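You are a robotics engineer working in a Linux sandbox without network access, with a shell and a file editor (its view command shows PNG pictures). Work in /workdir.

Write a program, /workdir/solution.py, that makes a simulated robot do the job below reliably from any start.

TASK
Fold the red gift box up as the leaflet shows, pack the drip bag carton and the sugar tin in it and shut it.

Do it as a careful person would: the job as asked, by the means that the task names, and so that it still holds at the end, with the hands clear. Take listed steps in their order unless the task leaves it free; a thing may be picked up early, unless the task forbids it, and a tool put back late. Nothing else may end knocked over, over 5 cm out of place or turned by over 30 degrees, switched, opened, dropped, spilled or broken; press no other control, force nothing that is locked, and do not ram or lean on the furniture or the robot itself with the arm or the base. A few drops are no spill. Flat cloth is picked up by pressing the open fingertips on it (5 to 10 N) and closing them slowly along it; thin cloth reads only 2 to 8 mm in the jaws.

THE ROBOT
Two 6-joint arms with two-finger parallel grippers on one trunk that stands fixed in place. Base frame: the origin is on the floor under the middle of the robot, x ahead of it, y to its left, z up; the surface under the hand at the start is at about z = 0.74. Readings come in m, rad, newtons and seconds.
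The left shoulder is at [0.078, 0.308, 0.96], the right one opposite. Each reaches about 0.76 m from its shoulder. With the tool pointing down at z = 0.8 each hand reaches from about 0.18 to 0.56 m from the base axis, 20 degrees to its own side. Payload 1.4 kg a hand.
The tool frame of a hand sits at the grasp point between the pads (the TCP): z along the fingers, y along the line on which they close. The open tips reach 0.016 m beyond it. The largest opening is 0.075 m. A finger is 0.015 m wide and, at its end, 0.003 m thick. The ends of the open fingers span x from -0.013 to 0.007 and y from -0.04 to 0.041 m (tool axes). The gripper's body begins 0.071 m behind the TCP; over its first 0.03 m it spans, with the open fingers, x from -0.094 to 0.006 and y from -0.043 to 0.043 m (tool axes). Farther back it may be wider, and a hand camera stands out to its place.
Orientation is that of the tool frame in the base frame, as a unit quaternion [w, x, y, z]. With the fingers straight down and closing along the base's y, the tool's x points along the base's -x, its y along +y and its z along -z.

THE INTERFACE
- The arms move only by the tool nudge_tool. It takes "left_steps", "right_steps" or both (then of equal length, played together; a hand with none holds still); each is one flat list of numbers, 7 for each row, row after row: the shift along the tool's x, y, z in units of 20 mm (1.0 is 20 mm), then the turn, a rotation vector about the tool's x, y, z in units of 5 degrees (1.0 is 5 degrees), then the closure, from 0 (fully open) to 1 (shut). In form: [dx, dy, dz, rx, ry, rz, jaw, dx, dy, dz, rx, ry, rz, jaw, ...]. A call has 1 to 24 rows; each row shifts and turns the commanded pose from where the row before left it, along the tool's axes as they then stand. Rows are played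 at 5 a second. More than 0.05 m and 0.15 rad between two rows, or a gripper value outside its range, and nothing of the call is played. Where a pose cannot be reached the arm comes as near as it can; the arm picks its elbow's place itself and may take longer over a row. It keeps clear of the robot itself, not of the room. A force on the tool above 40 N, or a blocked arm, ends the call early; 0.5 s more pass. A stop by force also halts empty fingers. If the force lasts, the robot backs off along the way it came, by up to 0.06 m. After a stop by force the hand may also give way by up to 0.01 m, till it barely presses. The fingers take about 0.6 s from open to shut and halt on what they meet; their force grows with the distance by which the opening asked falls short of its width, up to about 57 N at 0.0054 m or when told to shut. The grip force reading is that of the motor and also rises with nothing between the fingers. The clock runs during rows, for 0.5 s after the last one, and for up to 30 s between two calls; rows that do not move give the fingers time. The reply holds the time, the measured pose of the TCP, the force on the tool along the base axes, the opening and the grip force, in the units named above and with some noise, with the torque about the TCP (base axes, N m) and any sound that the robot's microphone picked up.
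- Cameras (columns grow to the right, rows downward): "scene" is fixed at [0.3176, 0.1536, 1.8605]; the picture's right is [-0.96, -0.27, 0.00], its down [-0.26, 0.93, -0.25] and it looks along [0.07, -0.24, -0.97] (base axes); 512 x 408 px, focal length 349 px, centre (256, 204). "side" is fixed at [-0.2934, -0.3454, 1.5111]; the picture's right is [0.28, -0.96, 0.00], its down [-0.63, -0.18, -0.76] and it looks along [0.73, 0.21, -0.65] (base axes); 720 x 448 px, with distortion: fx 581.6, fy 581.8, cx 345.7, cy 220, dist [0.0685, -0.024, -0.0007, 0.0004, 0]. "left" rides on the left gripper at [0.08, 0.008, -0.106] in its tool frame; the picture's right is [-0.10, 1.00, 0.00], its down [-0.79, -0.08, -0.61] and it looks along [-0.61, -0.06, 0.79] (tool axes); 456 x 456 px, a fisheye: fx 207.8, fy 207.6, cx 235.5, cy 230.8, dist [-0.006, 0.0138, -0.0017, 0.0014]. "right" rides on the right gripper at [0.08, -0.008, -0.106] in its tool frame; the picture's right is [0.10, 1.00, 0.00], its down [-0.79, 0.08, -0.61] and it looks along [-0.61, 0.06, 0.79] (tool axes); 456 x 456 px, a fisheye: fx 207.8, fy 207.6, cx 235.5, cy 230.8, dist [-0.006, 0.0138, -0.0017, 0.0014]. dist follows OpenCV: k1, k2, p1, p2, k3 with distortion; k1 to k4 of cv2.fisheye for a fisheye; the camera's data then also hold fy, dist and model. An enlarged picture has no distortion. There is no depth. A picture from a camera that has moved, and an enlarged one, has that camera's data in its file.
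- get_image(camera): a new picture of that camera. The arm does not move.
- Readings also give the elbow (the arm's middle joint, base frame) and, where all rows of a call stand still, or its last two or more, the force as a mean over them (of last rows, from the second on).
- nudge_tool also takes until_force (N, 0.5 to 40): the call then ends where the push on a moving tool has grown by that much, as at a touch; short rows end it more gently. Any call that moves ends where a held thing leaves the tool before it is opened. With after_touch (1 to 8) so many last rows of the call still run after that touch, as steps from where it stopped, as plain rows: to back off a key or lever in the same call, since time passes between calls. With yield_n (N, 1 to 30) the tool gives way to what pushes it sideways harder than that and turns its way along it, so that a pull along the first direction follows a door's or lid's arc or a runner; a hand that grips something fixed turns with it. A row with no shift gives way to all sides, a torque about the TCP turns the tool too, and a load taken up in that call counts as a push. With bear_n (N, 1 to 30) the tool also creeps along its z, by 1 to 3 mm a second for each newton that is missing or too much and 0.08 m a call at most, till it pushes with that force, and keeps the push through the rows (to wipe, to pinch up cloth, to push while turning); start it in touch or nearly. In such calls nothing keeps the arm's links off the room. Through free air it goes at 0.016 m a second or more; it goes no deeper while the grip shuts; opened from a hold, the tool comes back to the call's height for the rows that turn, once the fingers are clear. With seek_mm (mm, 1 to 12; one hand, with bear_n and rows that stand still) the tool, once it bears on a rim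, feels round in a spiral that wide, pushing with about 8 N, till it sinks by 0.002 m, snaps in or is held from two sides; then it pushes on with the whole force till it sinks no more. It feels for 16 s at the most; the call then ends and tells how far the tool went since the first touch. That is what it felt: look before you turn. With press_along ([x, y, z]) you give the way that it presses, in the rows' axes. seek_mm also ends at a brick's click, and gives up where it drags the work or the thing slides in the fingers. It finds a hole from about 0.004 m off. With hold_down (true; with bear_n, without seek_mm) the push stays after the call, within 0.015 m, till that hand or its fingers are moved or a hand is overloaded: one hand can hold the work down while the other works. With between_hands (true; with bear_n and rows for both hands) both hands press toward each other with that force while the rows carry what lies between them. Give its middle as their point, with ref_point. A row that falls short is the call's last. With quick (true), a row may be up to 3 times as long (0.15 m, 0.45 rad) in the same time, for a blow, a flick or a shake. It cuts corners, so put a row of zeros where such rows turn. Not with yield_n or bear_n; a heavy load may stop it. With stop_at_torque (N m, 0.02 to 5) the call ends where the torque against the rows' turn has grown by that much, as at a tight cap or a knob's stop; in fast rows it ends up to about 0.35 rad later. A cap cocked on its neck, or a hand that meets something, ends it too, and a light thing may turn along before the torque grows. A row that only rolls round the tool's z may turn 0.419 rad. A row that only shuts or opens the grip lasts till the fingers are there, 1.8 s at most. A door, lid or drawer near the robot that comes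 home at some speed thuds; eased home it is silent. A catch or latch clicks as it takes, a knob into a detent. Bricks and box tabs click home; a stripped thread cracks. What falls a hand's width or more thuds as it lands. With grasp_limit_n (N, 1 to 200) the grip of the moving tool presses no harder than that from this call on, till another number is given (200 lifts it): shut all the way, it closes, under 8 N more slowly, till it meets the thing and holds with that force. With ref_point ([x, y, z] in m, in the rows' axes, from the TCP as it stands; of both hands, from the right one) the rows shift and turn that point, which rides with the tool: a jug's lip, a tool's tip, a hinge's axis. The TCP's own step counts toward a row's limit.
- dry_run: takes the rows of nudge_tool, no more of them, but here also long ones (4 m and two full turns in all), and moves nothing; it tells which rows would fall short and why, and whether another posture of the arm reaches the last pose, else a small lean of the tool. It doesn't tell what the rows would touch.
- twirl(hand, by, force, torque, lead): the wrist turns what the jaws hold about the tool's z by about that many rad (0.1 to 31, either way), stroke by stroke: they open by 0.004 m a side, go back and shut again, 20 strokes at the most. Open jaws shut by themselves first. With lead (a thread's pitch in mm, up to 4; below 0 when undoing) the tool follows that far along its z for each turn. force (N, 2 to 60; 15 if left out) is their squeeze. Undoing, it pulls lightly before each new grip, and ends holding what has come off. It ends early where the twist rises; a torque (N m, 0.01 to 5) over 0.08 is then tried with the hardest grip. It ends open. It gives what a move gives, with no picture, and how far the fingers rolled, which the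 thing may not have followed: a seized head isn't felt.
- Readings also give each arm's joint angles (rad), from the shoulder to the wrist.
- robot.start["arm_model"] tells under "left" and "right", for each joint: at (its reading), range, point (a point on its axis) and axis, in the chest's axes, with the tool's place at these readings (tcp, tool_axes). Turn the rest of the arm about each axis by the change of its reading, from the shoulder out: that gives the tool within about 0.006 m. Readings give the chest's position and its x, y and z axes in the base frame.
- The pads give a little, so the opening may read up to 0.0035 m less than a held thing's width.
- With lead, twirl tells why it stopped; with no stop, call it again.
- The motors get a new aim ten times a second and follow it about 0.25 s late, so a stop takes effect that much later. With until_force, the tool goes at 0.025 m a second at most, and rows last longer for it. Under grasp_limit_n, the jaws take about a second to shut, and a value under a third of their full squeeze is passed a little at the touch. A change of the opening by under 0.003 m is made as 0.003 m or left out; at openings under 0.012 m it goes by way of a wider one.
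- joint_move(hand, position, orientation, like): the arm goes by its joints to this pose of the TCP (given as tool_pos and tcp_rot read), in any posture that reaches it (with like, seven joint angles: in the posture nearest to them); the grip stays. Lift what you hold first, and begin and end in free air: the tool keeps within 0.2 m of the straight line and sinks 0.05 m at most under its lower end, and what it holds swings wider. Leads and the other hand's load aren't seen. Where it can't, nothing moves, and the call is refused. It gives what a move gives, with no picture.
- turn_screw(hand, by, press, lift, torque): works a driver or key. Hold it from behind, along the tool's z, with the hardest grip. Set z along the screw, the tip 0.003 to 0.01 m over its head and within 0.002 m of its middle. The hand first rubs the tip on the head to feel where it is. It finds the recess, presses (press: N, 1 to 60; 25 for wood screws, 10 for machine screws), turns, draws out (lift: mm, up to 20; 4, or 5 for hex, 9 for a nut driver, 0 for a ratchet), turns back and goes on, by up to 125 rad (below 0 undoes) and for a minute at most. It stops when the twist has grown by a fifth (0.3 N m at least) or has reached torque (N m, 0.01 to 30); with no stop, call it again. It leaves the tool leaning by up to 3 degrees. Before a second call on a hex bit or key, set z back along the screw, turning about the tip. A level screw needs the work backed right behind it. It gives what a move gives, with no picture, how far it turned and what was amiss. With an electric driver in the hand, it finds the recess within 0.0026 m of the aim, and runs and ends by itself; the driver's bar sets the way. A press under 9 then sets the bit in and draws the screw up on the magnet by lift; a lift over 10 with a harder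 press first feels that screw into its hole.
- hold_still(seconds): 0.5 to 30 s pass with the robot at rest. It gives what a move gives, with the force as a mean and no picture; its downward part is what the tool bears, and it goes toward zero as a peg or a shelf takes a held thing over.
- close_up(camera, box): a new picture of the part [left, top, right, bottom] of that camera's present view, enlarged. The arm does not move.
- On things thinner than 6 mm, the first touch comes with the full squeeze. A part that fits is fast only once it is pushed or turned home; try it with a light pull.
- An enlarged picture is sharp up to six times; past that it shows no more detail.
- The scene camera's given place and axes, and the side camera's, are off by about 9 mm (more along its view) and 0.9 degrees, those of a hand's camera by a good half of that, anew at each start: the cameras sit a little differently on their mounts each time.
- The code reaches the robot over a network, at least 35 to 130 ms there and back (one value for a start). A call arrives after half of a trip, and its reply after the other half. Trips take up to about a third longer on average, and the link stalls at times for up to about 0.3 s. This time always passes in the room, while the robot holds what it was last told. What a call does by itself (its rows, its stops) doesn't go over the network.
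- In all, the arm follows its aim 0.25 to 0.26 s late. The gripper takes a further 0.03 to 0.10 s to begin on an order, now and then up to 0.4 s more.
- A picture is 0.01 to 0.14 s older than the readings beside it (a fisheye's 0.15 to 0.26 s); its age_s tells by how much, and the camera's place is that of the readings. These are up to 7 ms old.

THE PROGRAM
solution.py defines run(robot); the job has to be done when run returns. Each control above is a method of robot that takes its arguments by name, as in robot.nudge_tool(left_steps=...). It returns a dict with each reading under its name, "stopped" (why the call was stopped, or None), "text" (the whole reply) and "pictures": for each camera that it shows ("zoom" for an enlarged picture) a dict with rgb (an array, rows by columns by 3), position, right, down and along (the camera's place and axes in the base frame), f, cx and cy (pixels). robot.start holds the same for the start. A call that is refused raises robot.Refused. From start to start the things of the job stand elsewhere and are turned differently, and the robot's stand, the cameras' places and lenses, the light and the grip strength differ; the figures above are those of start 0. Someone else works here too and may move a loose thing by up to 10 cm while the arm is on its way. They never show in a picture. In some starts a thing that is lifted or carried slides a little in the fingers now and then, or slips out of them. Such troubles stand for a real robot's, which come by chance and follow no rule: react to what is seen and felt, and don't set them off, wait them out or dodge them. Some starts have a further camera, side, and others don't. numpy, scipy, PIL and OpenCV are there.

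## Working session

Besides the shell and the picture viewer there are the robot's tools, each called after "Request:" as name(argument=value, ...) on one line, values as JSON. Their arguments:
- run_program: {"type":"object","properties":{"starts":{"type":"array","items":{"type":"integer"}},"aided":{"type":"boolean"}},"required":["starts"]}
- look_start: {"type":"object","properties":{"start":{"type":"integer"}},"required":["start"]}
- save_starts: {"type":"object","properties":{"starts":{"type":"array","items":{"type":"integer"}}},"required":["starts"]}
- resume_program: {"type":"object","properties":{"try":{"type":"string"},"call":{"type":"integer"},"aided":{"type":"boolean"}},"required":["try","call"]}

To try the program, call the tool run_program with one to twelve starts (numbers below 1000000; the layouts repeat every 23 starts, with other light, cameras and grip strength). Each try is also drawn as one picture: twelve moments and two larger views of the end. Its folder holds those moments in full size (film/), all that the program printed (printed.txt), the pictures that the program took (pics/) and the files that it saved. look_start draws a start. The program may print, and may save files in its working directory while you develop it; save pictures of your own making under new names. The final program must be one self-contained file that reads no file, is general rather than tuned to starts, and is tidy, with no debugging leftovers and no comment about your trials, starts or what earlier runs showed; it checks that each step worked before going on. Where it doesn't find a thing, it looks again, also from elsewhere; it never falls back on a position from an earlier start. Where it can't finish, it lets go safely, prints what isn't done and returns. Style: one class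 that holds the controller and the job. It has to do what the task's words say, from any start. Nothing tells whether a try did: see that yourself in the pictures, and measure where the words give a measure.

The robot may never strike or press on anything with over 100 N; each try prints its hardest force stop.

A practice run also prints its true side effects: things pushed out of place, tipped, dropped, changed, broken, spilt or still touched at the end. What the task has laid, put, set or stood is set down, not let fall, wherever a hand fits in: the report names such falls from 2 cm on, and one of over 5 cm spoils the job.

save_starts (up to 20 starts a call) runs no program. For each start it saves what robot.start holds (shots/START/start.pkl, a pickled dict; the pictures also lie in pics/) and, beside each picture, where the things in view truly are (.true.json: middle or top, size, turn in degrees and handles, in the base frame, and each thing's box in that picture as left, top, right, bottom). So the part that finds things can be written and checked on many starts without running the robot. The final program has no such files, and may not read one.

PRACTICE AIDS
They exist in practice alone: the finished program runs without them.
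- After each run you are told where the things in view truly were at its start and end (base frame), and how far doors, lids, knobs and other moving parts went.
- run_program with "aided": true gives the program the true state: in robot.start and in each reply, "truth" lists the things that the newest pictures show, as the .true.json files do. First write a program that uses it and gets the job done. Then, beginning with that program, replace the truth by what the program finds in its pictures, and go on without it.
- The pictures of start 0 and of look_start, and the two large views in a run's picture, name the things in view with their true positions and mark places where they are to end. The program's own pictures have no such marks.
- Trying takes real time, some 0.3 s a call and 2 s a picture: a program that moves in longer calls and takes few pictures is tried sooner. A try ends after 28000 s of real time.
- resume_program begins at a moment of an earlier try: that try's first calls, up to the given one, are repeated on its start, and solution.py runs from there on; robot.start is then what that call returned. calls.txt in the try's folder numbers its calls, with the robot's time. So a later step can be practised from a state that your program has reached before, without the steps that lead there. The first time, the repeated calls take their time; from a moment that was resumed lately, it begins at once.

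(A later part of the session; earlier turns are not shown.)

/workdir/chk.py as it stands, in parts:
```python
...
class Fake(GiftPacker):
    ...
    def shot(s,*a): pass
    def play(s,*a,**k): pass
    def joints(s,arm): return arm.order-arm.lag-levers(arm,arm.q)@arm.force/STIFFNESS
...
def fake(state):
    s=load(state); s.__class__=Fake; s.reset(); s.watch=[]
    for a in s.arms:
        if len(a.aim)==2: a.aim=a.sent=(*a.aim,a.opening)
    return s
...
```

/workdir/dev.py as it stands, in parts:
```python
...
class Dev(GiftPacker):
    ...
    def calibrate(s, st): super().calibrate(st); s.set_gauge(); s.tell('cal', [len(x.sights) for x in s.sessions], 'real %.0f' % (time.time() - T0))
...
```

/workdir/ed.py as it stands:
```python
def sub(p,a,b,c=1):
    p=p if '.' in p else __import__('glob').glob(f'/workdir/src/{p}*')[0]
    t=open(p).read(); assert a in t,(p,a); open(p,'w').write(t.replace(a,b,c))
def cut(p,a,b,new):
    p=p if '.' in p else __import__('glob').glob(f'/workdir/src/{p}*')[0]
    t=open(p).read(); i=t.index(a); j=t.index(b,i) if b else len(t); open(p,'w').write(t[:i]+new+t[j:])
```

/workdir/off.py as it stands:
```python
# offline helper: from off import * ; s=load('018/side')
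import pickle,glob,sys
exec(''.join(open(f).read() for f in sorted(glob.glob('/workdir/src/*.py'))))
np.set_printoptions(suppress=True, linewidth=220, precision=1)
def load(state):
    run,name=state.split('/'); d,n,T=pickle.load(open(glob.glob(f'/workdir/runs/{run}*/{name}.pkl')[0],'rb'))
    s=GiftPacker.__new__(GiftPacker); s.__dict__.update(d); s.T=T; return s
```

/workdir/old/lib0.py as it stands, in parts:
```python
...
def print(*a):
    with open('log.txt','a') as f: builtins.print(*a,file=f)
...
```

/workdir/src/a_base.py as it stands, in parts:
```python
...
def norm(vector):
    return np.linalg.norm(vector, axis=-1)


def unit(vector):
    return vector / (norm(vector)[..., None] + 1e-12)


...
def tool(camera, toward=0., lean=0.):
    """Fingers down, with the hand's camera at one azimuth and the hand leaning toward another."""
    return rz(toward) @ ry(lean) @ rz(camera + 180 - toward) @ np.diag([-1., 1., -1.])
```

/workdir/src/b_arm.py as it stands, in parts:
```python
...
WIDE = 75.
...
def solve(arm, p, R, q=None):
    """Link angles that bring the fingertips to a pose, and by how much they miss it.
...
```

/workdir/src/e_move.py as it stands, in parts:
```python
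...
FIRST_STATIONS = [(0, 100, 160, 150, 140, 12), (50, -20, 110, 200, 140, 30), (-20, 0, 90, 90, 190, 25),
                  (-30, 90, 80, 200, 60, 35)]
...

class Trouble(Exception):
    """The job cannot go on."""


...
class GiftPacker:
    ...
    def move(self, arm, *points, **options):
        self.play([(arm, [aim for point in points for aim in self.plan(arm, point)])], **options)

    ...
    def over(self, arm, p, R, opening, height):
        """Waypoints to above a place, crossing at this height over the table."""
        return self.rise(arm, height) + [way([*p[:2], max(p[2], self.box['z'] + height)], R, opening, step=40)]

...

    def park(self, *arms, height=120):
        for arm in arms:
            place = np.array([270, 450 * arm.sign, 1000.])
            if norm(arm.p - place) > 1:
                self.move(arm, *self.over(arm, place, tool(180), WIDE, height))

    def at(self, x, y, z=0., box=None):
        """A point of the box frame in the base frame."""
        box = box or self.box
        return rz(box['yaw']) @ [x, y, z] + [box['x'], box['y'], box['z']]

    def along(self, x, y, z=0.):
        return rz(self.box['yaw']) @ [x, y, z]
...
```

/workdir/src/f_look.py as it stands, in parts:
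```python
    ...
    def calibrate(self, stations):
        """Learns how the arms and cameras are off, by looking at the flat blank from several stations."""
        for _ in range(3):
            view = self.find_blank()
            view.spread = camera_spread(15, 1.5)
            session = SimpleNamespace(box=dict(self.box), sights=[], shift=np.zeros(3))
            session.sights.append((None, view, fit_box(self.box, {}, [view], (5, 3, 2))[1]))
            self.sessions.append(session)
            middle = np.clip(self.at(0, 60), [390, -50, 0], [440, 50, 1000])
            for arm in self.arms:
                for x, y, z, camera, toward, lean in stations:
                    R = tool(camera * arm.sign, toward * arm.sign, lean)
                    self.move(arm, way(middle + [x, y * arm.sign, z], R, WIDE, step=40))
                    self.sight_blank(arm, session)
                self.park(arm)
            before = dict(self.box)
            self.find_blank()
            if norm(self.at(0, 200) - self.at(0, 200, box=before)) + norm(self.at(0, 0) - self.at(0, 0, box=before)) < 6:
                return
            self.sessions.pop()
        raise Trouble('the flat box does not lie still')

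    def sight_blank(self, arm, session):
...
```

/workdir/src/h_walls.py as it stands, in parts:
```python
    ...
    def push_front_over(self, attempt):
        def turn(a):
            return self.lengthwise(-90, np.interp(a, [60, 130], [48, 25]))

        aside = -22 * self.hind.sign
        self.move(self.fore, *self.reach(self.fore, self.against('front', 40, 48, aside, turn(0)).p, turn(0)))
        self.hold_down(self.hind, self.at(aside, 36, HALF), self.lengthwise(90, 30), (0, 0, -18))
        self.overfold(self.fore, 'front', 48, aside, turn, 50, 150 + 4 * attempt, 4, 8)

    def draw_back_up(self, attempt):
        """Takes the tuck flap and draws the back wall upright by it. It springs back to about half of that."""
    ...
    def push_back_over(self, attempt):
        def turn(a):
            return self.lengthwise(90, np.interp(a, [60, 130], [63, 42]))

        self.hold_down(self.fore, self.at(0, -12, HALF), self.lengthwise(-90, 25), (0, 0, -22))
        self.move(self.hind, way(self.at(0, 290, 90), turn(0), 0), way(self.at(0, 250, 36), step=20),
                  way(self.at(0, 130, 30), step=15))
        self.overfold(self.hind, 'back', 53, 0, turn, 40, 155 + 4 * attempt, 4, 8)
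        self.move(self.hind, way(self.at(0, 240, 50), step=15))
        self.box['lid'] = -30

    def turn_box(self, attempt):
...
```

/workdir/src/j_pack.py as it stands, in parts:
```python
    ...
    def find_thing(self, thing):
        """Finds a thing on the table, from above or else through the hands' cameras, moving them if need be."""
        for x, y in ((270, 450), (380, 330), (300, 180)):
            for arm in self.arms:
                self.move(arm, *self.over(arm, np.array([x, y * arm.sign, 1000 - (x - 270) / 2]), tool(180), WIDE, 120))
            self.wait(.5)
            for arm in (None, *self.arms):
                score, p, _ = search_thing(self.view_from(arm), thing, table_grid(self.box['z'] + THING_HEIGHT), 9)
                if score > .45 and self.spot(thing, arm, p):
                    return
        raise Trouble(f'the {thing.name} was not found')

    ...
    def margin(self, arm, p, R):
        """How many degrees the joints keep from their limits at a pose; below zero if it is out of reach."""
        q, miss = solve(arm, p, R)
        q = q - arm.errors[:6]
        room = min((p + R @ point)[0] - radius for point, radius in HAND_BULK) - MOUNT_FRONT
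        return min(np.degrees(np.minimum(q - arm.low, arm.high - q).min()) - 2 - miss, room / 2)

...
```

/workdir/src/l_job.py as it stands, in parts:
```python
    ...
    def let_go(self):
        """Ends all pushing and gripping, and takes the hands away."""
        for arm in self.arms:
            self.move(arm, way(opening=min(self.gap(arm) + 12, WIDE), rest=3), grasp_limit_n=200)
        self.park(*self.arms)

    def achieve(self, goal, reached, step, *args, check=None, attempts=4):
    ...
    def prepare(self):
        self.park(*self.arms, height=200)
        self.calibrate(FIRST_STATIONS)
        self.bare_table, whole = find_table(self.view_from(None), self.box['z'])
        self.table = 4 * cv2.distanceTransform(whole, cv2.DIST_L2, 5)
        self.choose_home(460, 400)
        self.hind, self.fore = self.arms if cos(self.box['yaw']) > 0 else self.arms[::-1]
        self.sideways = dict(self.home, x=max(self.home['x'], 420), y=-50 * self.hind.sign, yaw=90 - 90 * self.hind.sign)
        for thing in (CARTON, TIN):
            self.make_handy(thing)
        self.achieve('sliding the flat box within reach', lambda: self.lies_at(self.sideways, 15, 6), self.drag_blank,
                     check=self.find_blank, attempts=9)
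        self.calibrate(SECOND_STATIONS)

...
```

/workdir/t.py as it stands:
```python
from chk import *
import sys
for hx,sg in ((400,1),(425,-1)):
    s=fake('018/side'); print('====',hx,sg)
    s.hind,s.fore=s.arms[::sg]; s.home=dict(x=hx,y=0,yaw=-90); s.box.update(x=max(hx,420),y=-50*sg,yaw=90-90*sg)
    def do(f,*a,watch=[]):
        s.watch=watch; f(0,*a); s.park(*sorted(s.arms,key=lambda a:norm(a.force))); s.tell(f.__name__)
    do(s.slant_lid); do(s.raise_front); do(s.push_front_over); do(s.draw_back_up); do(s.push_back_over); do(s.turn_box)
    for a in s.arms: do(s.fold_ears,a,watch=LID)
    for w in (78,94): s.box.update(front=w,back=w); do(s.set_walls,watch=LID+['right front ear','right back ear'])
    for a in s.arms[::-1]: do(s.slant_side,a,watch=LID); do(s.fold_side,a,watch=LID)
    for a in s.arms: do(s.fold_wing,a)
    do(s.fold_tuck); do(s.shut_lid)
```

```bash
cd /workdir && cat > t4.py <<'E'
from chk import *
import itertools
s=fake('018/side'); a=s.left; out=[]
B=np.array([(x,y,z) for x in (300,560) for y in (-230,230) for z in (742,)]+[(450,y,950) for y in (-130,130)]+[(640,0,850)],float)
for x,y,z,cam,tw,lean in itertools.product((300,340),(380,430),(900,940,980),(120,150,180,210),(100,120,140),(35,50,65)):
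    R=tool(cam,tw,lean); p=np.array([x,y,z],float)
    c,Rc=p+R@a.camera[0],R@a.camera[1]; d=unit(B-c); off=np.degrees(np.arccos(d@Rc[:,2])).max()
    L=d@R; hid=np.degrees(np.arctan2(-L[:,0],L[:,2])).max()
    if off>58 or hid>40: continue
    m=s.margin(a,p,R)
    if m>5: out.append((round(max(off-52,hid-33)),(x,y,z,cam,tw,lean),round(m),c.round().tolist(),round(off),round(hid),solve(a,p,R)[0].round(1).tolist()))
for o in sorted(out)[:14]: print(o)
E
python t4.py
```

```text
(-3, (340, 380, 900, 150, 120, 65), 11, [240.0, 486.0, 886.0], 49, 30, [-0.8, 0.4, 1.9, 1.3, 0.5, -1.6])
(0, (340, 380, 940, 180, 120, 35), 6, [229.0, 441.0, 1014.0], 52, 33, [-0.6, 0.2, 1.8, 1.2, 1.0, -0.6])
(0, (340, 380, 980, 180, 120, 35), 6, [229.0, 441.0, 1054.0], 52, 31, [-0.6, 0.2, 1.6, 1.3, 1.0, -0.6])
(1, (340, 430, 940, 180, 120, 35), 6, [229.0, 491.0, 1014.0], 53, 32, [-0.7, 0.4, 1.6, 1.3, 1.0, -0.7])
(2, (340, 380, 940, 150, 120, 50), 11, [240.0, 485.0, 963.0], 45, 35, [-0.7, 0.2, 1.8, 1.2, 0.7, -1.2])
(2, (340, 430, 900, 180, 120, 35), 6, [229.0, 491.0, 974.0], 54, 35, [-0.7, 0.4, 1.7, 1.2, 1.0, -0.7])
(4, (340, 380, 900, 180, 120, 35), 6, [229.0, 441.0, 974.0], 53, 37, [-0.6, 0.3, 1.9, 1.0, 1.0, -0.6])
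(5, (340, 430, 900, 150, 120, 50), 11, [240.0, 535.0, 923.0], 41, 38, [-0.8, 0.4, 1.7, 1.3, 0.7, -1.4])
(6, (340, 380, 940, 120, 120, 50), 14, [273.0, 509.0, 958.0], 40, 39, [-0.7, 0.1, 1.9, 1.2, 0.7, -1.8])
(6, (340, 380, 980, 150, 120, 35), 8, [246.0, 475.0, 1039.0], 40, 39, [-0.5, 0.2, 1.7, 1.3, 1.0, -1.0])
(7, (340, 380, 900, 150, 120, 50), 11, [240.0, 485.0, 923.0], 42, 40, [-0.7, 0.3, 1.9, 1.1, 0.7, -1.2])
```

```bash
cd /workdir && python - <<'E'
from ed import *
cut('e_','    def park(self','    def at(self','''    def park(self, *arms, height=120):
        """Takes hands to beside the work, from where their cameras overlook it."""
        for arm in arms:
            place = np.array([340, 395 * arm.sign, 965.])
            if norm(arm.p - place) > 1:
                self.move(arm, *self.over(arm, place, tool(170 * arm.sign, 124 * arm.sign, 41), WIDE, height))

    def hover(self, x, y, z):
        for arm in self.arms:
            self.move(arm, *self.over(arm, np.array([x, y * arm.sign, z], float), tool(180), WIDE, 200))

''')
sub('f_','''                self.park(arm)
''','''                self.park(arm)
                self.sight_blank(arm, session)
''')
sub('f_','''            self.park(*self.arms)
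        raise''','''            self.hover(*HOVERS[0])
        raise''')
sub('j_','''        for x, y in ((270, 450), (380, 330), (300, 180)):
            for arm in self.arms:
                self.move(arm, *self.over(arm, np.array([x, y * arm.sign, 1000 - (x - 270) / 2]), tool(180), WIDE, 120))
''','''        for place in HOVERS:
            self.hover(*place)
''')
sub('e_','''

class Trouble''','''HOVERS = [(270, 450, 1000), (380, 330, 950), (300, 180, 985)]


class Trouble''')
sub('l_','''        self.park(*self.arms, height=200)
        self.calibrate(FIRST_STATIONS)
''','''        self.hover(*HOVERS[0])
        self.calibrate(FIRST_STATIONS)
        self.hover(*HOVERS[0])
''')
sub('e_','def park(self, *arms, height=120)','def park(self, *arms)')
sub('e_','41), WIDE, height))','41), WIDE, 120))')
sub('h_','''50, 150 + 4 * attempt, 4, 8)
''','''50, 150 + 4 * attempt, 4, 8)
        self.box.update({'left front ear': -35, 'right front ear': -35})
''')
sub('h_',"""        self.box['lid'] = -30
""","""        self.box.update({'left back ear': -40, 'right back ear': -40, 'lid': -35})
""")
E
grep -n -B3 -A3 "^HOVERS" src/e_move.py; python t.py 2>&1 | cut -c1-260; ./mk - < main.tmp
```

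```text
5-                  (-30, 90, 80, 200, 60, 35)]
6-SECOND_STATIONS = [(60, 120, 110, 110, 80, 30), (0, -40, 70, 180, 100, 50), (-40, 130, 60, 220, 140, 10),
7-                   (-30, -20, 110, 130, 120, 5), (10, 80, 70, 180, 180, 30)]
8:HOVERS = [(270, 450, 1000), (380, 330, 950), (300, 180, 985)]
9-
10-
11-class Trouble(Exception):
==== 400 1
raise_front | r table 7 f1-1[-20, -75, 34]
push_back_over | l hands 21 f0-1/f0+1[0, 7, 24]
turn_box | l plate 16 cam[-65, -55, 83]
set_walls | r hits right wing 0 f0+1[128, 75, 86]; r plate 0 cam[96, -112, 103]
set_walls | r hits lid -15 f0+1[45, 48, 50]
Traceback (most recent call last):
  File "/workdir/t.py", line 11, in <module>
    for a in s.arms[::-1]: do(s.slant_side,a,watch=LID); do(s.fold_side,a,watch=LID)
                                                         ~~^^^^^^^^^^^^^^^^^^^^^^^^^
  File "/workdir/t.py", line 7, in do
    s.watch=watch; f(0,*a); s.park(*sorted(s.arms,key=lambda a:norm(a.force))); s.tell(f.__name__)
                   ~^^^^^^
  File "<string>", line 1241, in fold_side
  File "<string>", line 1265, in latch_side
AttributeError: 'Fake' object has no attribute 'clicks'. Did you mean: 'links'?
```

```bash
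cd /workdir && python - <<'E'
from ed import *
sub('chk.py',"    def play(s,*a,**k): pass","    clicks=0; latched=set()\n    def play(s,*a,**k): s.clicks+=1")
E
python t.py 2>&1 | cut -c1-200
```

```text
==== 400 1
raise_front | r table 7 f1-1[-20, -75, 34]
push_back_over | l hands 21 f0-1/f0+1[0, 7, 24]
turn_box | l plate 16 cam[-65, -55, 83]
set_walls | r hits right wing 0 f0+1[128, 75, 86]; r plate 0 cam[96, -112, 103]
set_walls | r hits lid -15 f0+1[45, 48, 50]
==== 425 -1
raise_front | l table 7 f1+1[20, -75, 34]
push_back_over | r hands 21 f0+1/f0-1[0, 7, 24]
turn_box | r plate 21 cam[65, -55, 83]
set_walls | r hits right wing 0 f0+1[128, 76, 86]; r plate 0 cam[90, -114, 92]
set_walls | r hits lid -15 f0+1[45, 48, 50]
fold_wing | r IK -2 [110, 129, 206] q[0.1, 1.1, 0.4, 1.4, 0.6, -0.5]
shut_lid | l IK -28 [-58, 86, 126] q[0.2, 1.3, 0.4, 1.5, 0.6, -0.3]
```

Request:
run_program(starts=[46,48,49,50,52,53,55,56,60,67], aided=true)

```text
start 46: the program ran to its end; ended at 1547 s after 622 calls; force stops 0; side effects: none; picture: runs/071_start46/film.png
truly, at the start (base frame, m): red gift box middle [0.478, -0.076, 0.751], turned -97.0 degrees; drip bag carton middle [0.609, 0.228, 0.759], turned 20.0 degrees; red gift box inside top [0.482, -0.077, 0.753], turned -97.0 degrees; sugar tin middle [0.293, -0.398, 0.759], turned -60.0 degrees; red gift box right front ear middle [0.382, -0.179, 0.751], turned to -0.0 degrees (shut 90.0, open 0.0); red gift box right wall top middle [0.458, -0.231, 0.751], turned to 0.0 degrees (shut 90.0, open 0.0); red gift box right inner wall middle [0.454, -0.263, 0.751], turned to 0.0 degrees (shut 90.0, open 0.0); red gift box right outer wall middle [0.462, -0.198, 0.751], turned to -0.0 degrees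 (shut 90.0, open 0.0); red gift box front wall middle [0.396, -0.066, 0.751], turned to 0.0 degrees (shut 90.0, open 0.0); red gift box right back ear middle [0.545, -0.2, 0.751], turned to 0.0 degrees (shut 90.0, open 0.0); red gift box back wall middle [0.561, -0.087, 0.751], turned to -0.0 degrees (shut 90.0, open 0.0); red gift box left front ear middle [0.411, 0.047, 0.751], turned to -0.0 degrees (shut 90.0, open 0.0); red gift box right lid wing middle [0.629, -0.2, 0.751], turned to 0.0 degrees (shut 90.0, open 0.0); red gift box left outer wall middle [0.494, 0.046, 0.751], turned to -0.0 degrees (shut 90.0, open 0.0); red gift box lid middle [0.642, -0.098, 0.751], turned to -0.0 degrees (shut 90.0, open 0.0); red gift box left wall top middle [0.498, 0.078, 0.751], turned to 0.0 degrees (shut 90.0, open 0.0)
truly, at the end (base frame, m): red gift box middle [0.411, -0.007, 0.751], turned -85.0 degrees; drip bag carton middle [0.411, -0.007, 0.762], turned -87.0 degrees; red gift box inside top [0.415, -0.007, 0.753], turned -85.0 degrees; sugar tin middle [0.409, -0.011, 0.78], turned 94.0 degrees; leaflet middle [0.64, -0.488, 0.882], turned -119.0 degrees; red gift box right wall top middle [0.418, -0.097, 0.81], turned to 93.6 degrees (shut 90.0, open 0.0); red gift box left wall top middle [0.403, 0.083, 0.81], turned to 93.6 degrees (shut 90.0, open 0.0); red gift box right front ear middle [0.388, -0.099, 0.78], turned to 89.5 degrees (shut 90.0, open 0.0); red gift box right outer wall middle [0.419, -0.1, 0.781], turned to 89.5 degrees (shut 90.0, open 0.0); red gift box left outer wall middle [0.403, 0.086, 0.781], turned to 89.5 degrees (shut 90.0, open 0.0); red gift box right inner wall middle [0.418, -0.093, 0.781], turned to 85.7 degrees (shut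 90.0, open 0.0); red gift box left front ear middle [0.372, 0.08, 0.78], turned to 89.5 degrees (shut 90.0, open 0.0); red gift box right lid wing middle [0.418, -0.086, 0.787], turned to 96.7 degrees (shut 90.0, open 0.0); red gift box left inner wall middle [0.403, 0.079, 0.781], turned to 85.7 degrees (shut 90.0, open 0.0); red gift box right back ear middle [0.448, -0.094, 0.779], turned to 89.5 degrees (shut 90.0, open 0.0); red gift box left back ear middle [0.433, 0.085, 0.779], turned to 89.5 degrees (shut 90.0, open 0.0)
truly, parts that move: red gift box right front ear turns from 90 (shut) to 0 (open) degrees: -0 at the start, -27.9 to 157 on the way, 89.5 at the end; red gift box right wall top turns from 90 (shut) to 0 (open) degrees: 0 at the start, 0 to 98.6 on the way, 93.6 at the end; red gift box right inner wall turns from 90 (shut) to 0 (open) degrees: 0 at the start, 0 to 99.9 on the way, 85.7 at the end; red gift box right outer wall turns from 90 (shut) to 0 (open) degrees: -0 at the start, -0.1 to 89.7 on the way, 89.5 at the end; red gift box front wall turns from 90 (shut) to 0 (open) degrees: 0 at the start, 0 to 146.8 on the way, 89.2 at the end; red gift box right back ear turns from 90 (shut) to 0 (open) degrees: 0 at the start, -68.8 to 151.2 on the way, 89.5 at the end; red gift box back wall turns from 90 (shut) to 0 (open) degrees: -0 at the start, -0.1 to 158 on the way, 91.2 at the end; red gift box left front ear turns from 90 (shut) to 0 (open) degrees: -0 at the start, -27.9 to 156.9 on the way, 89.5 at the end
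The box is folded, packed and shut.

start 48: the program ran to its end; ended at 1588 s after 647 calls; force stops 0; side effects: none; picture: runs/071_start48/film.png
truly, at the start (base frame, m): red gift box middle [0.315, 0.004, 0.747], turned -73.0 degrees; drip bag carton middle [0.353, 0.331, 0.755], turned -40.0 degrees; red gift box inside top [0.318, 0.005, 0.749], turned -73.0 degrees; sugar tin middle [0.501, -0.225, 0.755], turned -54.0 degrees; red gift box left outer wall middle [0.278, 0.121, 0.747], turned to -0.0 degrees (shut 90.0, open 0.0); red gift box left wall top middle [0.268, 0.152, 0.747], turned to 0.0 degrees (shut 90.0, open 0.0); red gift box left inner wall middle [0.258, 0.183, 0.747], turned to 0.0 degrees (shut 90.0, open 0.0); red gift box left back ear middle [0.359, 0.137, 0.747], turned to 0.0 degrees (shut 90.0, open 0.0); red gift box left front ear middle [0.202, 0.088, 0.747], turned to -0.0 degrees (shut 90.0, open 0.0); red gift box left lid wing middle [0.442, 0.152, 0.747], turned to 0.0 degrees (shut 90.0, open 0.0); red gift box back wall middle [0.394, 0.029, 0.747], turned to -0.0 degrees (shut 90.0, open 0.0); red gift box front wall middle [0.235, -0.021, 0.747], turned to 0.0 degrees (shut 90.0, open 0.0); red gift box lid middle [0.472, 0.053, 0.747], turned to -0.0 degrees (shut 90.0, open 0.0); red gift box tuck flap middle [0.547, 0.077, 0.747], turned to -0.0 degrees (shut 90.0, open 0.0); red gift box right back ear middle [0.427, -0.08, 0.747], turned to 0.0 degrees (shut 90.0, open 0.0); red gift box right outer wall middle [0.351, -0.114, 0.747], turned to -0.0 degrees (shut 90.0, open 0.0)
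truly, at the end (base frame, m): red gift box middle [0.407, 0.001, 0.747], turned -82.0 degrees; drip bag carton middle [0.405, 0.006, 0.758], turned -81.0 degrees; red gift box inside top [0.411, 0.002, 0.749], turned -82.0 degrees; sugar tin middle [0.407, 0.0, 0.776], turned 97.0 degrees; red gift box right wall top middle [0.419, -0.088, 0.806], turned to 93.4 degrees (shut 90.0, open 0.0); red gift box left wall top middle [0.395, 0.09, 0.806], turned to 92.8 degrees (shut 90.0, open 0.0); red gift box right front ear middle [0.389, -0.092, 0.776], turned to 89.5 degrees (shut 90.0, open 0.0); red gift box right outer wall middle [0.42, -0.092, 0.777], turned to 89.5 degrees (shut 90.0, open 0.0); red gift box left outer wall middle [0.394, 0.094, 0.777], turned to 89.5 degrees (shut 90.0, open 0.0); red gift box left front ear middle [0.364, 0.086, 0.776], turned to 89.5 degrees (shut 90.0, open 0.0); red gift box right inner wall middle [0.419, -0.084, 0.777], turned to 85.9 degrees (shut 90.0, open 0.0); red gift box left inner wall middle [0.395, 0.087, 0.777], turned to 86.5 degrees (shut 90.0, open 0.0); red gift box left back ear middle [0.424, 0.094, 0.775], turned to 89.5 degrees (shut 90.0, open 0.0); red gift box right lid wing middle [0.419, -0.078, 0.782], turned to 94.5 degrees (shut 90.0, open 0.0); red gift box left lid wing middle [0.397, 0.08, 0.782], turned to 96.4 degrees (shut 90.0, open 0.0); red gift box right back ear middle [0.449, -0.084, 0.775], turned to 89.5 degrees (shut 90.0, open 0.0)
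truly, parts that move: red gift box left outer wall turns from 90 (shut) to 0 (open) degrees: -0 at the start, -0 to 90.4 on the way, 89.5 at the end; red gift box left wall top turns from 90 (shut) to 0 (open) degrees: 0 at the start, -0.1 to 98.1 on the way, 92.8 at the end; red gift box left inner wall turns from 90 (shut) to 0 (open) degrees: 0 at the start, 0 to 107.7 on the way, 86.5 at the end; red gift box left back ear turns from 90 (shut) to 0 (open) degrees: 0 at the start, -75.3 to 162 on the way, 89.5 at the end; red gift box left front ear turns from 90 (shut) to 0 (open) degrees: -0 at the start, -27.9 to 154.1 on the way, 89.5 at the end; red gift box left lid wing turns from 90 (shut) to 0 (open) degrees: 0 at the start, 0 to 164.6 on the way, 96.4 at the end; red gift box back wall turns from 90 (shut) to 0 (open) degrees: -0 at the start, -2.9 to 160.1 on the way, 91.2 at the end; red gift box front wall turns from 90 (shut) to 0 (open) degrees: 0 at the start, 0 to 146.7 on the way, 89.2 at the end
packing the drip bag carton: the drip bag carton is not in the fingers
The box is folded, packed and shut.

start 49: the program ran to its end; ended at 1042 s after 500 calls; force stops 0; side effects: none; picture: runs/071_start49/film.png
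truly, at the start (base frame, m): red gift box middle [0.42, 0.067, 0.734], turned -150.0 degrees; drip bag carton middle [0.504, 0.302, 0.741], turned -64.0 degrees; red gift box inside top [0.422, 0.063, 0.735], turned -150.0 degrees; sugar tin middle [0.289, -0.351, 0.741], turned 56.0 degrees; red gift box right back ear middle [0.362, -0.061, 0.734], turned to 0.0 degrees (shut 90.0, open 0.0); red gift box right lid wing middle [0.412, -0.129, 0.734], turned to 0.0 degrees (shut 90.0, open 0.0); red gift box right inner wall middle [0.256, -0.026, 0.734], turned to 0.0 degrees (shut 90.0, open 0.0); red gift box right wall top middle [0.284, -0.01, 0.734], turned to 0.0 degrees (shut 90.0, open 0.0); red gift box right outer wall middle [0.313, 0.006, 0.734], turned to -0.0 degrees (shut 90.0, open 0.0); red gift box back wall middle [0.461, -0.006, 0.734], turned to -0.0 degrees (shut 90.0, open 0.0); red gift box lid middle [0.502, -0.077, 0.734], turned to -0.0 degrees (shut 90.0, open 0.0); red gift box right front ear middle [0.281, 0.082, 0.734], turned to -0.0 degrees (shut 90.0, open 0.0); red gift box tuck flap middle [0.54, -0.145, 0.734], turned to -0.0 degrees (shut 90.0, open 0.0); red gift box front wall middle [0.379, 0.139, 0.734], turned to 0.0 degrees (shut 90.0, open 0.0); red gift box left lid wing middle [0.592, -0.026, 0.734], turned to 0.0 degrees (shut 90.0, open 0.0); red gift box left back ear middle [0.559, 0.051, 0.734], turned to 0.0 degrees (shut 90.0, open 0.0)
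truly, at the end (base frame, m): red gift box middle [0.395, -0.003, 0.734], turned -88.0 degrees; drip bag carton middle [0.501, 0.364, 0.741], turned -38.0 degrees; red gift box inside top [0.399, -0.003, 0.735], turned -88.0 degrees; sugar tin middle [0.361, -0.451, 0.741], turned -161.0 degrees; red gift box right inner wall middle [0.402, -0.191, 0.734], turned to -0.0 degrees (shut 90.0, open 0.0); red gift box left inner wall middle [0.388, 0.185, 0.734], turned to -0.0 degrees (shut 90.0, open 0.0); red gift box right wall top middle [0.4, -0.159, 0.734], turned to -0.0 degrees (shut 90.0, open 0.0); red gift box left wall top middle [0.389, 0.153, 0.734], turned to -0.0 degrees (shut 90.0, open 0.0); red gift box right lid wing middle [0.488, -0.104, 0.834], turned to 0.1 degrees (shut 90.0, open 0.0); red gift box left lid wing middle [0.481, 0.104, 0.834], turned to 0.1 degrees (shut 90.0, open 0.0); red gift box right outer wall middle [0.399, -0.126, 0.734], turned to 0.0 degrees (shut 90.0, open 0.0); red gift box right front ear middle [0.364, -0.093, 0.765], turned to 92.9 degrees (shut 90.0, open 0.0); red gift box left outer wall middle [0.39, 0.12, 0.734], turned to 0.0 degrees (shut 90.0, open 0.0); red gift box left front ear middle [0.357, 0.086, 0.765], turned to 89.0 degrees (shut 90.0, open 0.0); red gift box right back ear middle [0.43, -0.093, 0.763], turned to 88.5 degrees (shut 90.0, open 0.0); red gift box left back ear middle [0.423, 0.087, 0.763], turned to 91.4 degrees (shut 90.0, open 0.0)
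truly, parts that move: red gift box right back ear turns from 90 (shut) to 0 (open) degrees: 0 at the start, -75.2 to 151.8 on the way, 88.5 at the end; red gift box right lid wing turns from 90 (shut) to 0 (open) degrees: 0 at the start, 0 to 0.1 on the way, 0.1 at the end; red gift box right inner wall turns from 90 (shut) to 0 (open) degrees: 0 at the start, 0 to 0 on the way, -0 at the end; red gift box right wall top turns from 90 (shut) to 0 (open) degrees: 0 at the start, 0 to 0 on the way, -0 at the end; red gift box right outer wall turns from 90 (shut) to 0 (open) degrees: -0 at the start, -0.1 to 0.1 on the way, 0 at the end; red gift box back wall turns from 90 (shut) to 0 (open) degrees: -0 at the start, -0.2 to 160.1 on the way, 87 at the end; red gift box lid turns from 90 (shut) to 0 (open) degrees: -0 at the start, -65 to 27.6 on the way, -34.9 at the end; red gift box right front ear turns from 90 (shut) to 0 (open) degrees: -0 at the start, -53 to 159.3 on the way, 92.9 at the end
setting the walls upright: out of reach, approached as far as the arm can: row 1 (row 1: the arm would meet the robot's body; short by 0.004 m and 0.0 rad)
setting the walls upright: out of reach, approached as far as the arm can: row 1 (row 1: the arm would meet the robot's body; short by 0.003 m and 0.0 rad)
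setting the walls upright: out of reach, approached as far as the arm can: row 1 (row 1: the arm would meet the robot's body; short by 0.003 m and 0.0 rad)
right hand: it found no way there; nothing moved
right hand: it found no way there; nothing moved
right hand: it found no way there; nothing moved
setting the walls upright: out of reach, approached as far as the arm can: row 1 (row 1: the arm would meet the robot's body; short by 0.004 m and 0.0 rad)
setting the walls upright: out of reach, approached as far as the arm can: row 1 (row 1: the arm would meet the robot's body; short by 0.003 m and 0.0 rad)
setting the walls upright: out of reach, approached as far as the arm can: row 1 (row 1: the arm would meet the robot's body; short by 0.004 m and 0.0 rad)
right hand: it found no way there; nothing moved
right hand: it found no way there; nothing moved
right hand: it found no way there; nothing moved
right hand: it found no way there; nothing moved
right hand: it found no way there; nothing moved
setting the walls upright: out of reach, approached as far as the arm can: row 1 (row 1: the arm would meet the robot's body; short by 0.004 m and 0.0 rad)
Not finished (setting the walls upright failed 7 times): the sides are not folded, the things are not packed, the lid is not shut

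start 50: the program ran to its end; ended at 1512 s after 610 calls; force stops 0; side effects: none; picture: runs/071_start50/film.png
truly, at the start (base frame, m): red gift box middle [0.344, 0.077, 0.749], turned -51.0 degrees; drip bag carton middle [0.375, 0.367, 0.757], turned -17.0 degrees; red gift box inside top [0.347, 0.08, 0.751], turned -51.0 degrees; sugar tin middle [0.5, -0.23, 0.757], turned -4.0 degrees; red gift box left back ear middle [0.336, 0.217, 0.749], turned to 0.0 degrees (shut 90.0, open 0.0); red gift box left lid wing middle [0.407, 0.262, 0.749], turned to 0.0 degrees (shut 90.0, open 0.0); red gift box left wall top middle [0.245, 0.198, 0.749], turned to 0.0 degrees (shut 90.0, open 0.0); red gift box left outer wall middle [0.266, 0.172, 0.749], turned to -0.0 degrees (shut 90.0, open 0.0); red gift box left inner wall middle [0.225, 0.223, 0.749], turned to 0.0 degrees (shut 90.0, open 0.0); red gift box back wall middle [0.409, 0.13, 0.749], turned to -0.0 degrees (shut 90.0, open 0.0); red gift box lid middle [0.472, 0.182, 0.749], turned to -0.0 degrees (shut 90.0, open 0.0); red gift box right front ear middle [0.353, -0.063, 0.749], turned to -0.0 degrees (shut 90.0, open 0.0); red gift box front wall middle [0.28, 0.024, 0.749], turned to 0.0 degrees (shut 90.0, open 0.0); red gift box tuck flap middle [0.533, 0.231, 0.749], turned to -0.0 degrees (shut 90.0, open 0.0); red gift box left front ear middle [0.209, 0.113, 0.749], turned to -0.0 degrees (shut 90.0, open 0.0); red gift box right outer wall middle [0.422, -0.018, 0.749], turned to -0.0 degrees (shut 90.0, open 0.0)
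truly, at the end (base frame, m): red gift box middle [0.404, 0.004, 0.749], turned -83.0 degrees; drip bag carton middle [0.401, 0.003, 0.76], turned -83.0 degrees; red gift box inside top [0.408, 0.004, 0.751], turned -83.0 degrees; sugar tin middle [0.403, 0.006, 0.778], turned 97.0 degrees; red gift box left wall top middle [0.393, 0.093, 0.808], turned to 93.7 degrees (shut 90.0, open 0.0); red gift box right wall top middle [0.415, -0.086, 0.808], turned to 93.6 degrees (shut 90.0, open 0.0); red gift box right front ear middle [0.385, -0.09, 0.778], turned to 89.5 degrees (shut 90.0, open 0.0); red gift box left outer wall middle [0.392, 0.096, 0.779], turned to 89.5 degrees (shut 90.0, open 0.0); red gift box right outer wall middle [0.416, -0.089, 0.779], turned to 89.5 degrees (shut 90.0, open 0.0); red gift box left front ear middle [0.362, 0.089, 0.778], turned to 89.5 degrees (shut 90.0, open 0.0); red gift box left inner wall middle [0.393, 0.089, 0.779], turned to 85.6 degrees (shut 90.0, open 0.0); red gift box right inner wall middle [0.415, -0.082, 0.779], turned to 85.7 degrees (shut 90.0, open 0.0); red gift box left back ear middle [0.422, 0.097, 0.777], turned to 89.5 degrees (shut 90.0, open 0.0); red gift box right lid wing middle [0.415, -0.077, 0.785], turned to 92.8 degrees (shut 90.0, open 0.0); red gift box left lid wing middle [0.395, 0.083, 0.785], turned to 96.6 degrees (shut 90.0, open 0.0); red gift box right back ear middle [0.445, -0.082, 0.777], turned to 89.5 degrees (shut 90.0, open 0.0)
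truly, parts that move: red gift box left back ear turns from 90 (shut) to 0 (open) degrees: 0 at the start, -76.1 to 154.3 on the way, 89.5 at the end; red gift box left lid wing turns from 90 (shut) to 0 (open) degrees: 0 at the start, 0 to 166.5 on the way, 96.6 at the end; red gift box left wall top turns from 90 (shut) to 0 (open) degrees: 0 at the start, 0 to 99 on the way, 93.7 at the end; red gift box left outer wall turns from 90 (shut) to 0 (open) degrees: -0 at the start, -0.1 to 89.8 on the way, 89.5 at the end; red gift box left inner wall turns from 90 (shut) to 0 (open) degrees: 0 at the start, 0 to 106.6 on the way, 85.6 at the end; red gift box back wall turns from 90 (shut) to 0 (open) degrees: -0 at the start, -0.2 to 160.3 on the way, 91.2 at the end; red gift box lid turns from 90 (shut) to 0 (open) degrees: -0 at the start, -64.9 to 91.3 on the way, 91.3 at the end; red gift box right front ear turns from 90 (shut) to 0 (open) degrees: -0 at the start, -27.9 to 156.8 on the way, 89.5 at the end
The box is folded, packed and shut.

start 52: the program ran to its end; ended at 1529 s after 596 calls; force stops 0; side effects: none; picture: runs/071_start52/film.png
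truly, at the start (base frame, m): red gift box middle [0.525, -0.054, 0.739], turned 65.0 degrees; drip bag carton middle [0.443, 0.302, 0.747], turned 60.0 degrees; red gift box inside top [0.521, -0.052, 0.741], turned 65.0 degrees; sugar tin middle [0.522, -0.341, 0.747], turned 30.0 degrees; red gift box left inner wall middle [0.444, -0.224, 0.739], turned to 0.0 degrees (shut 90.0, open 0.0); red gift box right lid wing middle [0.419, 0.11, 0.739], turned to 0.0 degrees (shut 90.0, open 0.0); red gift box left wall top middle [0.458, -0.195, 0.739], turned to 0.0 degrees (shut 90.0, open 0.0)
truly, at the end (base frame, m): red gift box middle [0.407, -0.005, 0.739], turned -86.0 degrees; drip bag carton middle [0.403, -0.004, 0.75], turned -87.0 degrees; red gift box inside top [0.411, -0.005, 0.741], turned -86.0 degrees; sugar tin middle [0.407, -0.007, 0.768], turned 94.0 degrees; red gift box left wall top middle [0.401, 0.085, 0.798], turned to 93.6 degrees (shut 90.0, open 0.0); red gift box right wall top middle [0.413, -0.095, 0.798], turned to 93.6 degrees (shut 90.0, open 0.0); red gift box right front ear middle [0.382, -0.097, 0.768], turned to 89.5 degrees (shut 90.0, open 0.0); red gift box left outer wall middle [0.401, 0.088, 0.769], turned to 89.5 degrees (shut 90.0, open 0.0); red gift box right outer wall middle [0.413, -0.098, 0.769], turned to 89.5 degrees (shut 90.0, open 0.0); red gift box left front ear middle [0.371, 0.083, 0.768], turned to 89.5 degrees (shut 90.0, open 0.0); red gift box left inner wall middle [0.401, 0.081, 0.769], turned to 85.7 degrees (shut 90.0, open 0.0); red gift box right inner wall middle [0.412, -0.091, 0.769], turned to 85.7 degrees (shut 90.0, open 0.0); red gift box left back ear middle [0.431, 0.087,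 0.767], turned to 89.5 degrees (shut 90.0, open 0.0); red gift box left lid wing middle [0.403, 0.075, 0.774], turned to 95.5 degrees (shut 90.0, open 0.0); red gift box right lid wing middle [0.413, -0.083, 0.775], turned to 100.7 degrees (shut 90.0, open 0.0); red gift box right back ear middle [0.442, -0.093, 0.767], turned to 89.5 degrees (shut 90.0, open 0.0)
truly, parts that move: red gift box left inner wall turns from 90 (shut) to 0 (open) degrees: 0 at the start, 0 to 108.9 on the way, 85.7 at the end; red gift box right lid wing turns from 90 (shut) to 0 (open) degrees: 0 at the start, -0.4 to 171.9 on the way, 100.7 at the end; red gift box left wall top turns from 90 (shut) to 0 (open) degrees: 0 at the start, 0 to 98.2 on the way, 93.6 at the end; red gift box left outer wall turns from 90 (shut) to 0 (open) degrees: -0 at the start, -0.4 to 89.9 on the way, 89.5 at the end; red gift box right back ear turns from 90 (shut) to 0 (open) degrees: 0 at the start, -75.4 to 153.7 on the way, 89.5 at the end; red gift box lid turns from 90 (shut) to 0 (open) degrees: -0 at the start, -64 to 91.3 on the way, 91.3 at the end; red gift box back wall turns from 90 (shut) to 0 (open) degrees: -0 at the start, -0.2 to 160.1 on the way, 91.2 at the end; red gift box right outer wall turns from 90 (shut) to 0 (open) degrees: -0 at the start, -0.2 to 90.4 on the way, 89.5 at the end
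The box is folded, packed and shut.

start 53: the program ran to its end; ended at 1311 s after 505 calls; force stops 4, the hardest at 40 N; side effects: none; picture: runs/071_start53/film.png
truly, at the start (base frame, m): red gift box middle [0.482, -0.034, 0.74], turned -168.0 degrees; drip bag carton middle [0.461, 0.22, 0.748], turned -179.0 degrees; red gift box inside top [0.483, -0.038, 0.742], turned -168.0 degrees; sugar tin middle [0.384, -0.451, 0.748], turned -155.0 degrees; red gift box right lid wing middle [0.415, -0.218, 0.74], turned to 0.0 degrees (shut 90.0, open 0.0); red gift box right back ear middle [0.388, -0.138, 0.74], turned to 0.0 degrees (shut 90.0, open 0.0); red gift box right front ear middle [0.354, 0.023, 0.74], turned to -0.0 degrees (shut 90.0, open 0.0); red gift box right inner wall middle [0.298, -0.073, 0.74], turned to 0.0 degrees (shut 90.0, open 0.0); red gift box right wall top middle [0.329, -0.066, 0.74], turned to 0.0 degrees (shut 90.0, open 0.0); red gift box right outer wall middle [0.361, -0.06, 0.74], turned to -0.0 degrees (shut 90.0, open 0.0); red gift box lid middle [0.516, -0.196, 0.74], turned to -0.0 degrees (shut 90.0, open 0.0); red gift box back wall middle [0.499, -0.116, 0.74], turned to -0.0 degrees (shut 90.0, open 0.0); red gift box front wall middle [0.464, 0.047, 0.74], turned to 0.0 degrees (shut 90.0, open 0.0); red gift box tuck flap middle [0.532, -0.272, 0.74], turned to -0.0 degrees (shut 90.0, open 0.0); red gift box left lid wing middle [0.618, -0.175, 0.74], turned to 0.0 degrees (shut 90.0, open 0.0); red gift box left back ear middle [0.61, -0.091, 0.74], turned to 0.0 degrees (shut 90.0, open 0.0)
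truly, at the end (base frame, m): red gift box middle [0.453, -0.142, 0.74], turned -96.0 degrees; drip bag carton middle [0.459, 0.359, 0.748], turned -179.0 degrees; red gift box inside top [0.457, -0.143, 0.742], turned -96.0 degrees; sugar tin middle [0.384, -0.451, 0.748], turned -155.0 degrees; red gift box right wall top middle [0.444, -0.232, 0.799], turned to 93.6 degrees (shut 90.0, open 0.0); red gift box right lid wing middle [0.523, -0.254, 0.844], turned to 0.0 degrees (shut 90.0, open 0.0); red gift box right front ear middle [0.413, -0.229, 0.769], turned to 89.5 degrees (shut 90.0, open 0.0); red gift box right outer wall middle [0.444, -0.235, 0.77], turned to 89.5 degrees (shut 90.0, open 0.0); red gift box right inner wall middle [0.444, -0.228, 0.77], turned to 85.7 degrees (shut 90.0, open 0.0); red gift box right back ear middle [0.473, -0.235, 0.768], turned to 89.5 degrees (shut 90.0, open 0.0); red gift box front wall middle [0.398, -0.136, 0.77], turned to 88.1 degrees (shut 90.0, open 0.0); red gift box lid middle [0.534, -0.15, 0.844], turned to -33.5 degrees (shut 90.0, open 0.0); red gift box tuck flap middle [0.575, -0.155, 0.91], turned to 0.2 degrees (shut 90.0, open 0.0); red gift box back wall middle [0.506, -0.148, 0.77], turned to 91.1 degrees (shut 90.0, open 0.0); red gift box left front ear middle [0.431, -0.048, 0.769], turned to 87.3 degrees (shut 90.0, open 0.0); red gift box left inner wall middle [0.465, -0.031, 0.811], turned to 84.4 degrees (shut 90.0, open 0.0)
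truly, parts that move: red gift box right lid wing turns from 90 (shut) to 0 (open) degrees: 0 at the start, 0 to 0.1 on the way, 0 at the end; red gift box right back ear turns from 90 (shut) to 0 (open) degrees: 0 at the start, -75 to 152.6 on the way, 89.5 at the end; red gift box right front ear turns from 90 (shut) to 0 (open) degrees: -0 at the start, -30.1 to 157.3 on the way, 89.5 at the end; red gift box right inner wall turns from 90 (shut) to 0 (open) degrees: 0 at the start, 0 to 110.9 on the way, 85.7 at the end; red gift box right wall top turns from 90 (shut) to 0 (open) degrees: 0 at the start, -0.3 to 98.2 on the way, 93.6 at the end; red gift box right outer wall turns from 90 (shut) to 0 (open) degrees: -0 at the start, -0.1 to 90 on the way, 89.5 at the end; red gift box lid turns from 90 (shut) to 0 (open) degrees: -0 at the start, -63.9 to 27.3 on the way, -33.5 at the end; red gift box back wall turns from 90 (shut) to 0 (open) degrees: -0 at the start, -0.2 to 160 on the way, 91.1 at the end
sliding the flat box within reach: stopped in row 24 (right hand): the force on the tool passed its limit at 40 N (the readings are from after the stop); the commanded pose is now the measured one
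folding the left side: the tabs did not click
folding the left side: stopped in row 7 (right hand): the force on the tool passed its limit at 40 N (the readings are from after the stop); the commanded pose is now the measured one
folding the left side: stopped in row 3 (right hand): the force on the tool passed its limit at 40 N (the readings are from after the stop); the commanded pose is now the measured one
folding the left side: stopped in row 13 (right hand): the force on the tool passed its limit at 40 N (the readings are from after the stop); the commanded pose is now the measured one
Not finished (folding the left side failed 4 times): the sides are not folded, the things are not packed, the lid is not shut

start 55: the program ran to its end; ended at 1552 s after 621 calls; force stops 0; side effects: none; picture: runs/071_start55/film.png
truly, at the start (base frame, m): red gift box middle [0.378, 0.034, 0.743], turned -80.0 degrees; drip bag carton middle [0.294, 0.412, 0.751], turned 19.0 degrees; red gift box inside top [0.382, 0.035, 0.745], turned -80.0 degrees; sugar tin middle [0.476, -0.268, 0.751], turned 172.0 degrees; red gift box left front ear middle [0.276, 0.131, 0.743], turned to -0.0 degrees (shut 90.0, open 0.0); red gift box left outer wall middle [0.356, 0.155, 0.743], turned to -0.0 degrees (shut 90.0, open 0.0); red gift box left wall top middle [0.35, 0.188, 0.743], turned to 0.0 degrees (shut 90.0, open 0.0); red gift box left inner wall middle [0.344, 0.219, 0.743], turned to 0.0 degrees (shut 90.0, open 0.0); red gift box front wall middle [0.296, 0.019, 0.743], turned to 0.0 degrees (shut 90.0, open 0.0); red gift box left back ear middle [0.438, 0.161, 0.743], turned to 0.0 degrees (shut 90.0, open 0.0); red gift box back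 wall middle [0.46, 0.049, 0.743], turned to -0.0 degrees (shut 90.0, open 0.0); red gift box left lid wing middle [0.522, 0.166, 0.743], turned to 0.0 degrees (shut 90.0, open 0.0); red gift box right front ear middle [0.317, -0.092, 0.743], turned to -0.0 degrees (shut 90.0, open 0.0); red gift box lid middle [0.54, 0.064, 0.743], turned to -0.0 degrees (shut 90.0, open 0.0); red gift box right outer wall middle [0.4, -0.087, 0.743], turned to -0.0 degrees (shut 90.0, open 0.0); red gift box right back ear middle [0.479, -0.063, 0.743], turned to 0.0 degrees (shut 90.0, open 0.0)
truly, at the end (base frame, m): red gift box middle [0.432, 0.0, 0.743], turned -76.0 degrees; drip bag carton middle [0.428, -0.002, 0.754], turned -77.0 degrees; red gift box inside top [0.436, 0.001, 0.745], turned -76.0 degrees; sugar tin middle [0.429, -0.001, 0.772], turned -76.0 degrees; red gift box left wall top middle [0.41, 0.087, 0.802], turned to 93.6 degrees (shut 90.0, open 0.0); red gift box right wall top middle [0.454, -0.088, 0.802], turned to 93.6 degrees (shut 90.0, open 0.0); red gift box right front ear middle [0.424, -0.095, 0.772], turned to 89.5 degrees (shut 90.0, open 0.0); red gift box left outer wall middle [0.409, 0.091, 0.773], turned to 89.5 degrees (shut 90.0, open 0.0); red gift box left back ear middle [0.439, 0.095, 0.771], turned to 89.5 degrees (shut 90.0, open 0.0); red gift box left front ear middle [0.38, 0.08, 0.772], turned to 89.5 degrees (shut 90.0, open 0.0); red gift box left inner wall middle [0.411, 0.084, 0.773], turned to 85.7 degrees (shut 90.0, open 0.0); red gift box right outer wall middle [0.454, -0.091, 0.773], turned to 89.5 degrees (shut 90.0, open 0.0); red gift box left lid wing middle [0.413, 0.078, 0.778], turned to 94.9 degrees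 (shut 90.0, open 0.0); red gift box right inner wall middle [0.453, -0.084, 0.773], turned to 85.7 degrees (shut 90.0, open 0.0); red gift box right lid wing middle [0.451, -0.075, 0.779], turned to 101.2 degrees (shut 90.0, open 0.0); red gift box right back ear middle [0.482, -0.08, 0.771], turned to 89.5 degrees (shut 90.0, open 0.0)
truly, parts that move: red gift box left front ear turns from 90 (shut) to 0 (open) degrees: -0 at the start, -27.9 to 157.5 on the way, 89.5 at the end; red gift box left outer wall turns from 90 (shut) to 0 (open) degrees: -0 at the start, -0.2 to 90 on the way, 89.5 at the end; red gift box left wall top turns from 90 (shut) to 0 (open) degrees: 0 at the start, 0 to 98.1 on the way, 93.6 at the end; red gift box left inner wall turns from 90 (shut) to 0 (open) degrees: 0 at the start, 0 to 110.2 on the way, 85.7 at the end; red gift box front wall turns from 90 (shut) to 0 (open) degrees: 0 at the start, 0 to 146.8 on the way, 89.2 at the end; red gift box left back ear turns from 90 (shut) to 0 (open) degrees: 0 at the start, -74.8 to 166.6 on the way, 89.5 at the end; red gift box back wall turns from 90 (shut) to 0 (open) degrees: -0 at the start, -0.1 to 159.9 on the way, 91.2 at the end; red gift box left lid wing turns from 90 (shut) to 0 (open) degrees: 0 at the start, 0 to 162.4 on the way, 94.9 at the end
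packing the sugar tin: the sugar tin is not in the fingers
The box is folded, packed and shut.

start 56: the program ran to its end; ended at 1246 s after 584 calls; force stops 0; side effects: none; picture: runs/071_start56/film.png
truly, at the start (base frame, m): red gift box middle [0.391, 0.075, 0.743], turned -156.0 degrees; drip bag carton middle [0.296, 0.277, 0.75], turned -76.0 degrees; red gift box inside top [0.393, 0.071, 0.744], turned -156.0 degrees; sugar tin middle [0.332, -0.326, 0.75], turned 20.0 degrees; red gift box front wall middle [0.357, 0.15, 0.743], turned to 0.0 degrees (shut 90.0, open 0.0); red gift box left front ear middle [0.46, 0.196, 0.743], turned to -0.0 degrees (shut 90.0, open 0.0); red gift box right front ear middle [0.254, 0.102, 0.743], turned to -0.0 degrees (shut 90.0, open 0.0); red gift box left outer wall middle [0.503, 0.126, 0.743], turned to -0.0 degrees (shut 90.0, open 0.0); red gift box right outer wall middle [0.279, 0.024, 0.743], turned to -0.0 degrees (shut 90.0, open 0.0); red gift box left wall top middle [0.533, 0.139, 0.743], turned to 0.0 degrees (shut 90.0, open 0.0); red gift box right wall top middle [0.249, 0.01, 0.743], turned to 0.0 degrees (shut 90.0, open 0.0); red gift box back wall middle [0.426, -0.002, 0.743], turned to -0.0 degrees (shut 90.0, open 0.0); red gift box left inner wall middle [0.562, 0.153, 0.743], turned to 0.0 degrees (shut 90.0, open 0.0); red gift box right inner wall middle [0.22, -0.003, 0.743], turned to 0.0 degrees (shut 90.0, open 0.0); red gift box left back ear middle [0.529, 0.047, 0.743], turned to 0.0 degrees (shut 90.0, open 0.0); red gift box right back ear middle [0.322, -0.047, 0.743], turned to 0.0 degrees (shut 90.0, open 0.0)
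truly, at the end (base frame, m): red gift box middle [0.41, 0.0, 0.743], turned -90.0 degrees; drip bag carton middle [0.405, 0.003, 0.753], turned -90.0 degrees; red gift box inside top [0.414, 0.0, 0.744], turned -90.0 degrees; sugar tin middle [0.317, -0.491, 0.769], turned 16.0 degrees; red gift box right lid wing middle [0.496, -0.103, 0.845], turned to -0.6 degrees (shut 90.0, open 0.0); red gift box right wall top middle [0.41, -0.091, 0.802], turned to 92.7 degrees (shut 90.0, open 0.0); red gift box left lid wing middle [0.494, 0.104, 0.845], turned to 0.0 degrees (shut 90.0, open 0.0); red gift box left wall top middle [0.409, 0.09, 0.802], turned to 93.7 degrees (shut 90.0, open 0.0); red gift box right front ear middle [0.38, -0.091, 0.771], turned to 89.5 degrees (shut 90.0, open 0.0); red gift box right outer wall middle [0.41, -0.094, 0.773], turned to 89.5 degrees (shut 90.0, open 0.0); red gift box left front ear middle [0.379, 0.09, 0.771], turned to 89.5 degrees (shut 90.0, open 0.0); red gift box left outer wall middle [0.409, 0.093, 0.773], turned to 89.5 degrees (shut 90.0, open 0.0); red gift box right inner wall middle [0.41, -0.087, 0.773], turned to 86.6 degrees (shut 90.0, open 0.0); red gift box left inner wall middle [0.409, 0.086, 0.772], turned to 85.6 degrees (shut 90.0, open 0.0); red gift box right back ear middle [0.441, -0.09, 0.771], turned to 89.5 degrees (shut 90.0, open 0.0); red gift box left back ear middle [0.44, 0.09, 0.771], turned to 89.5 degrees (shut 90.0, open 0.0)
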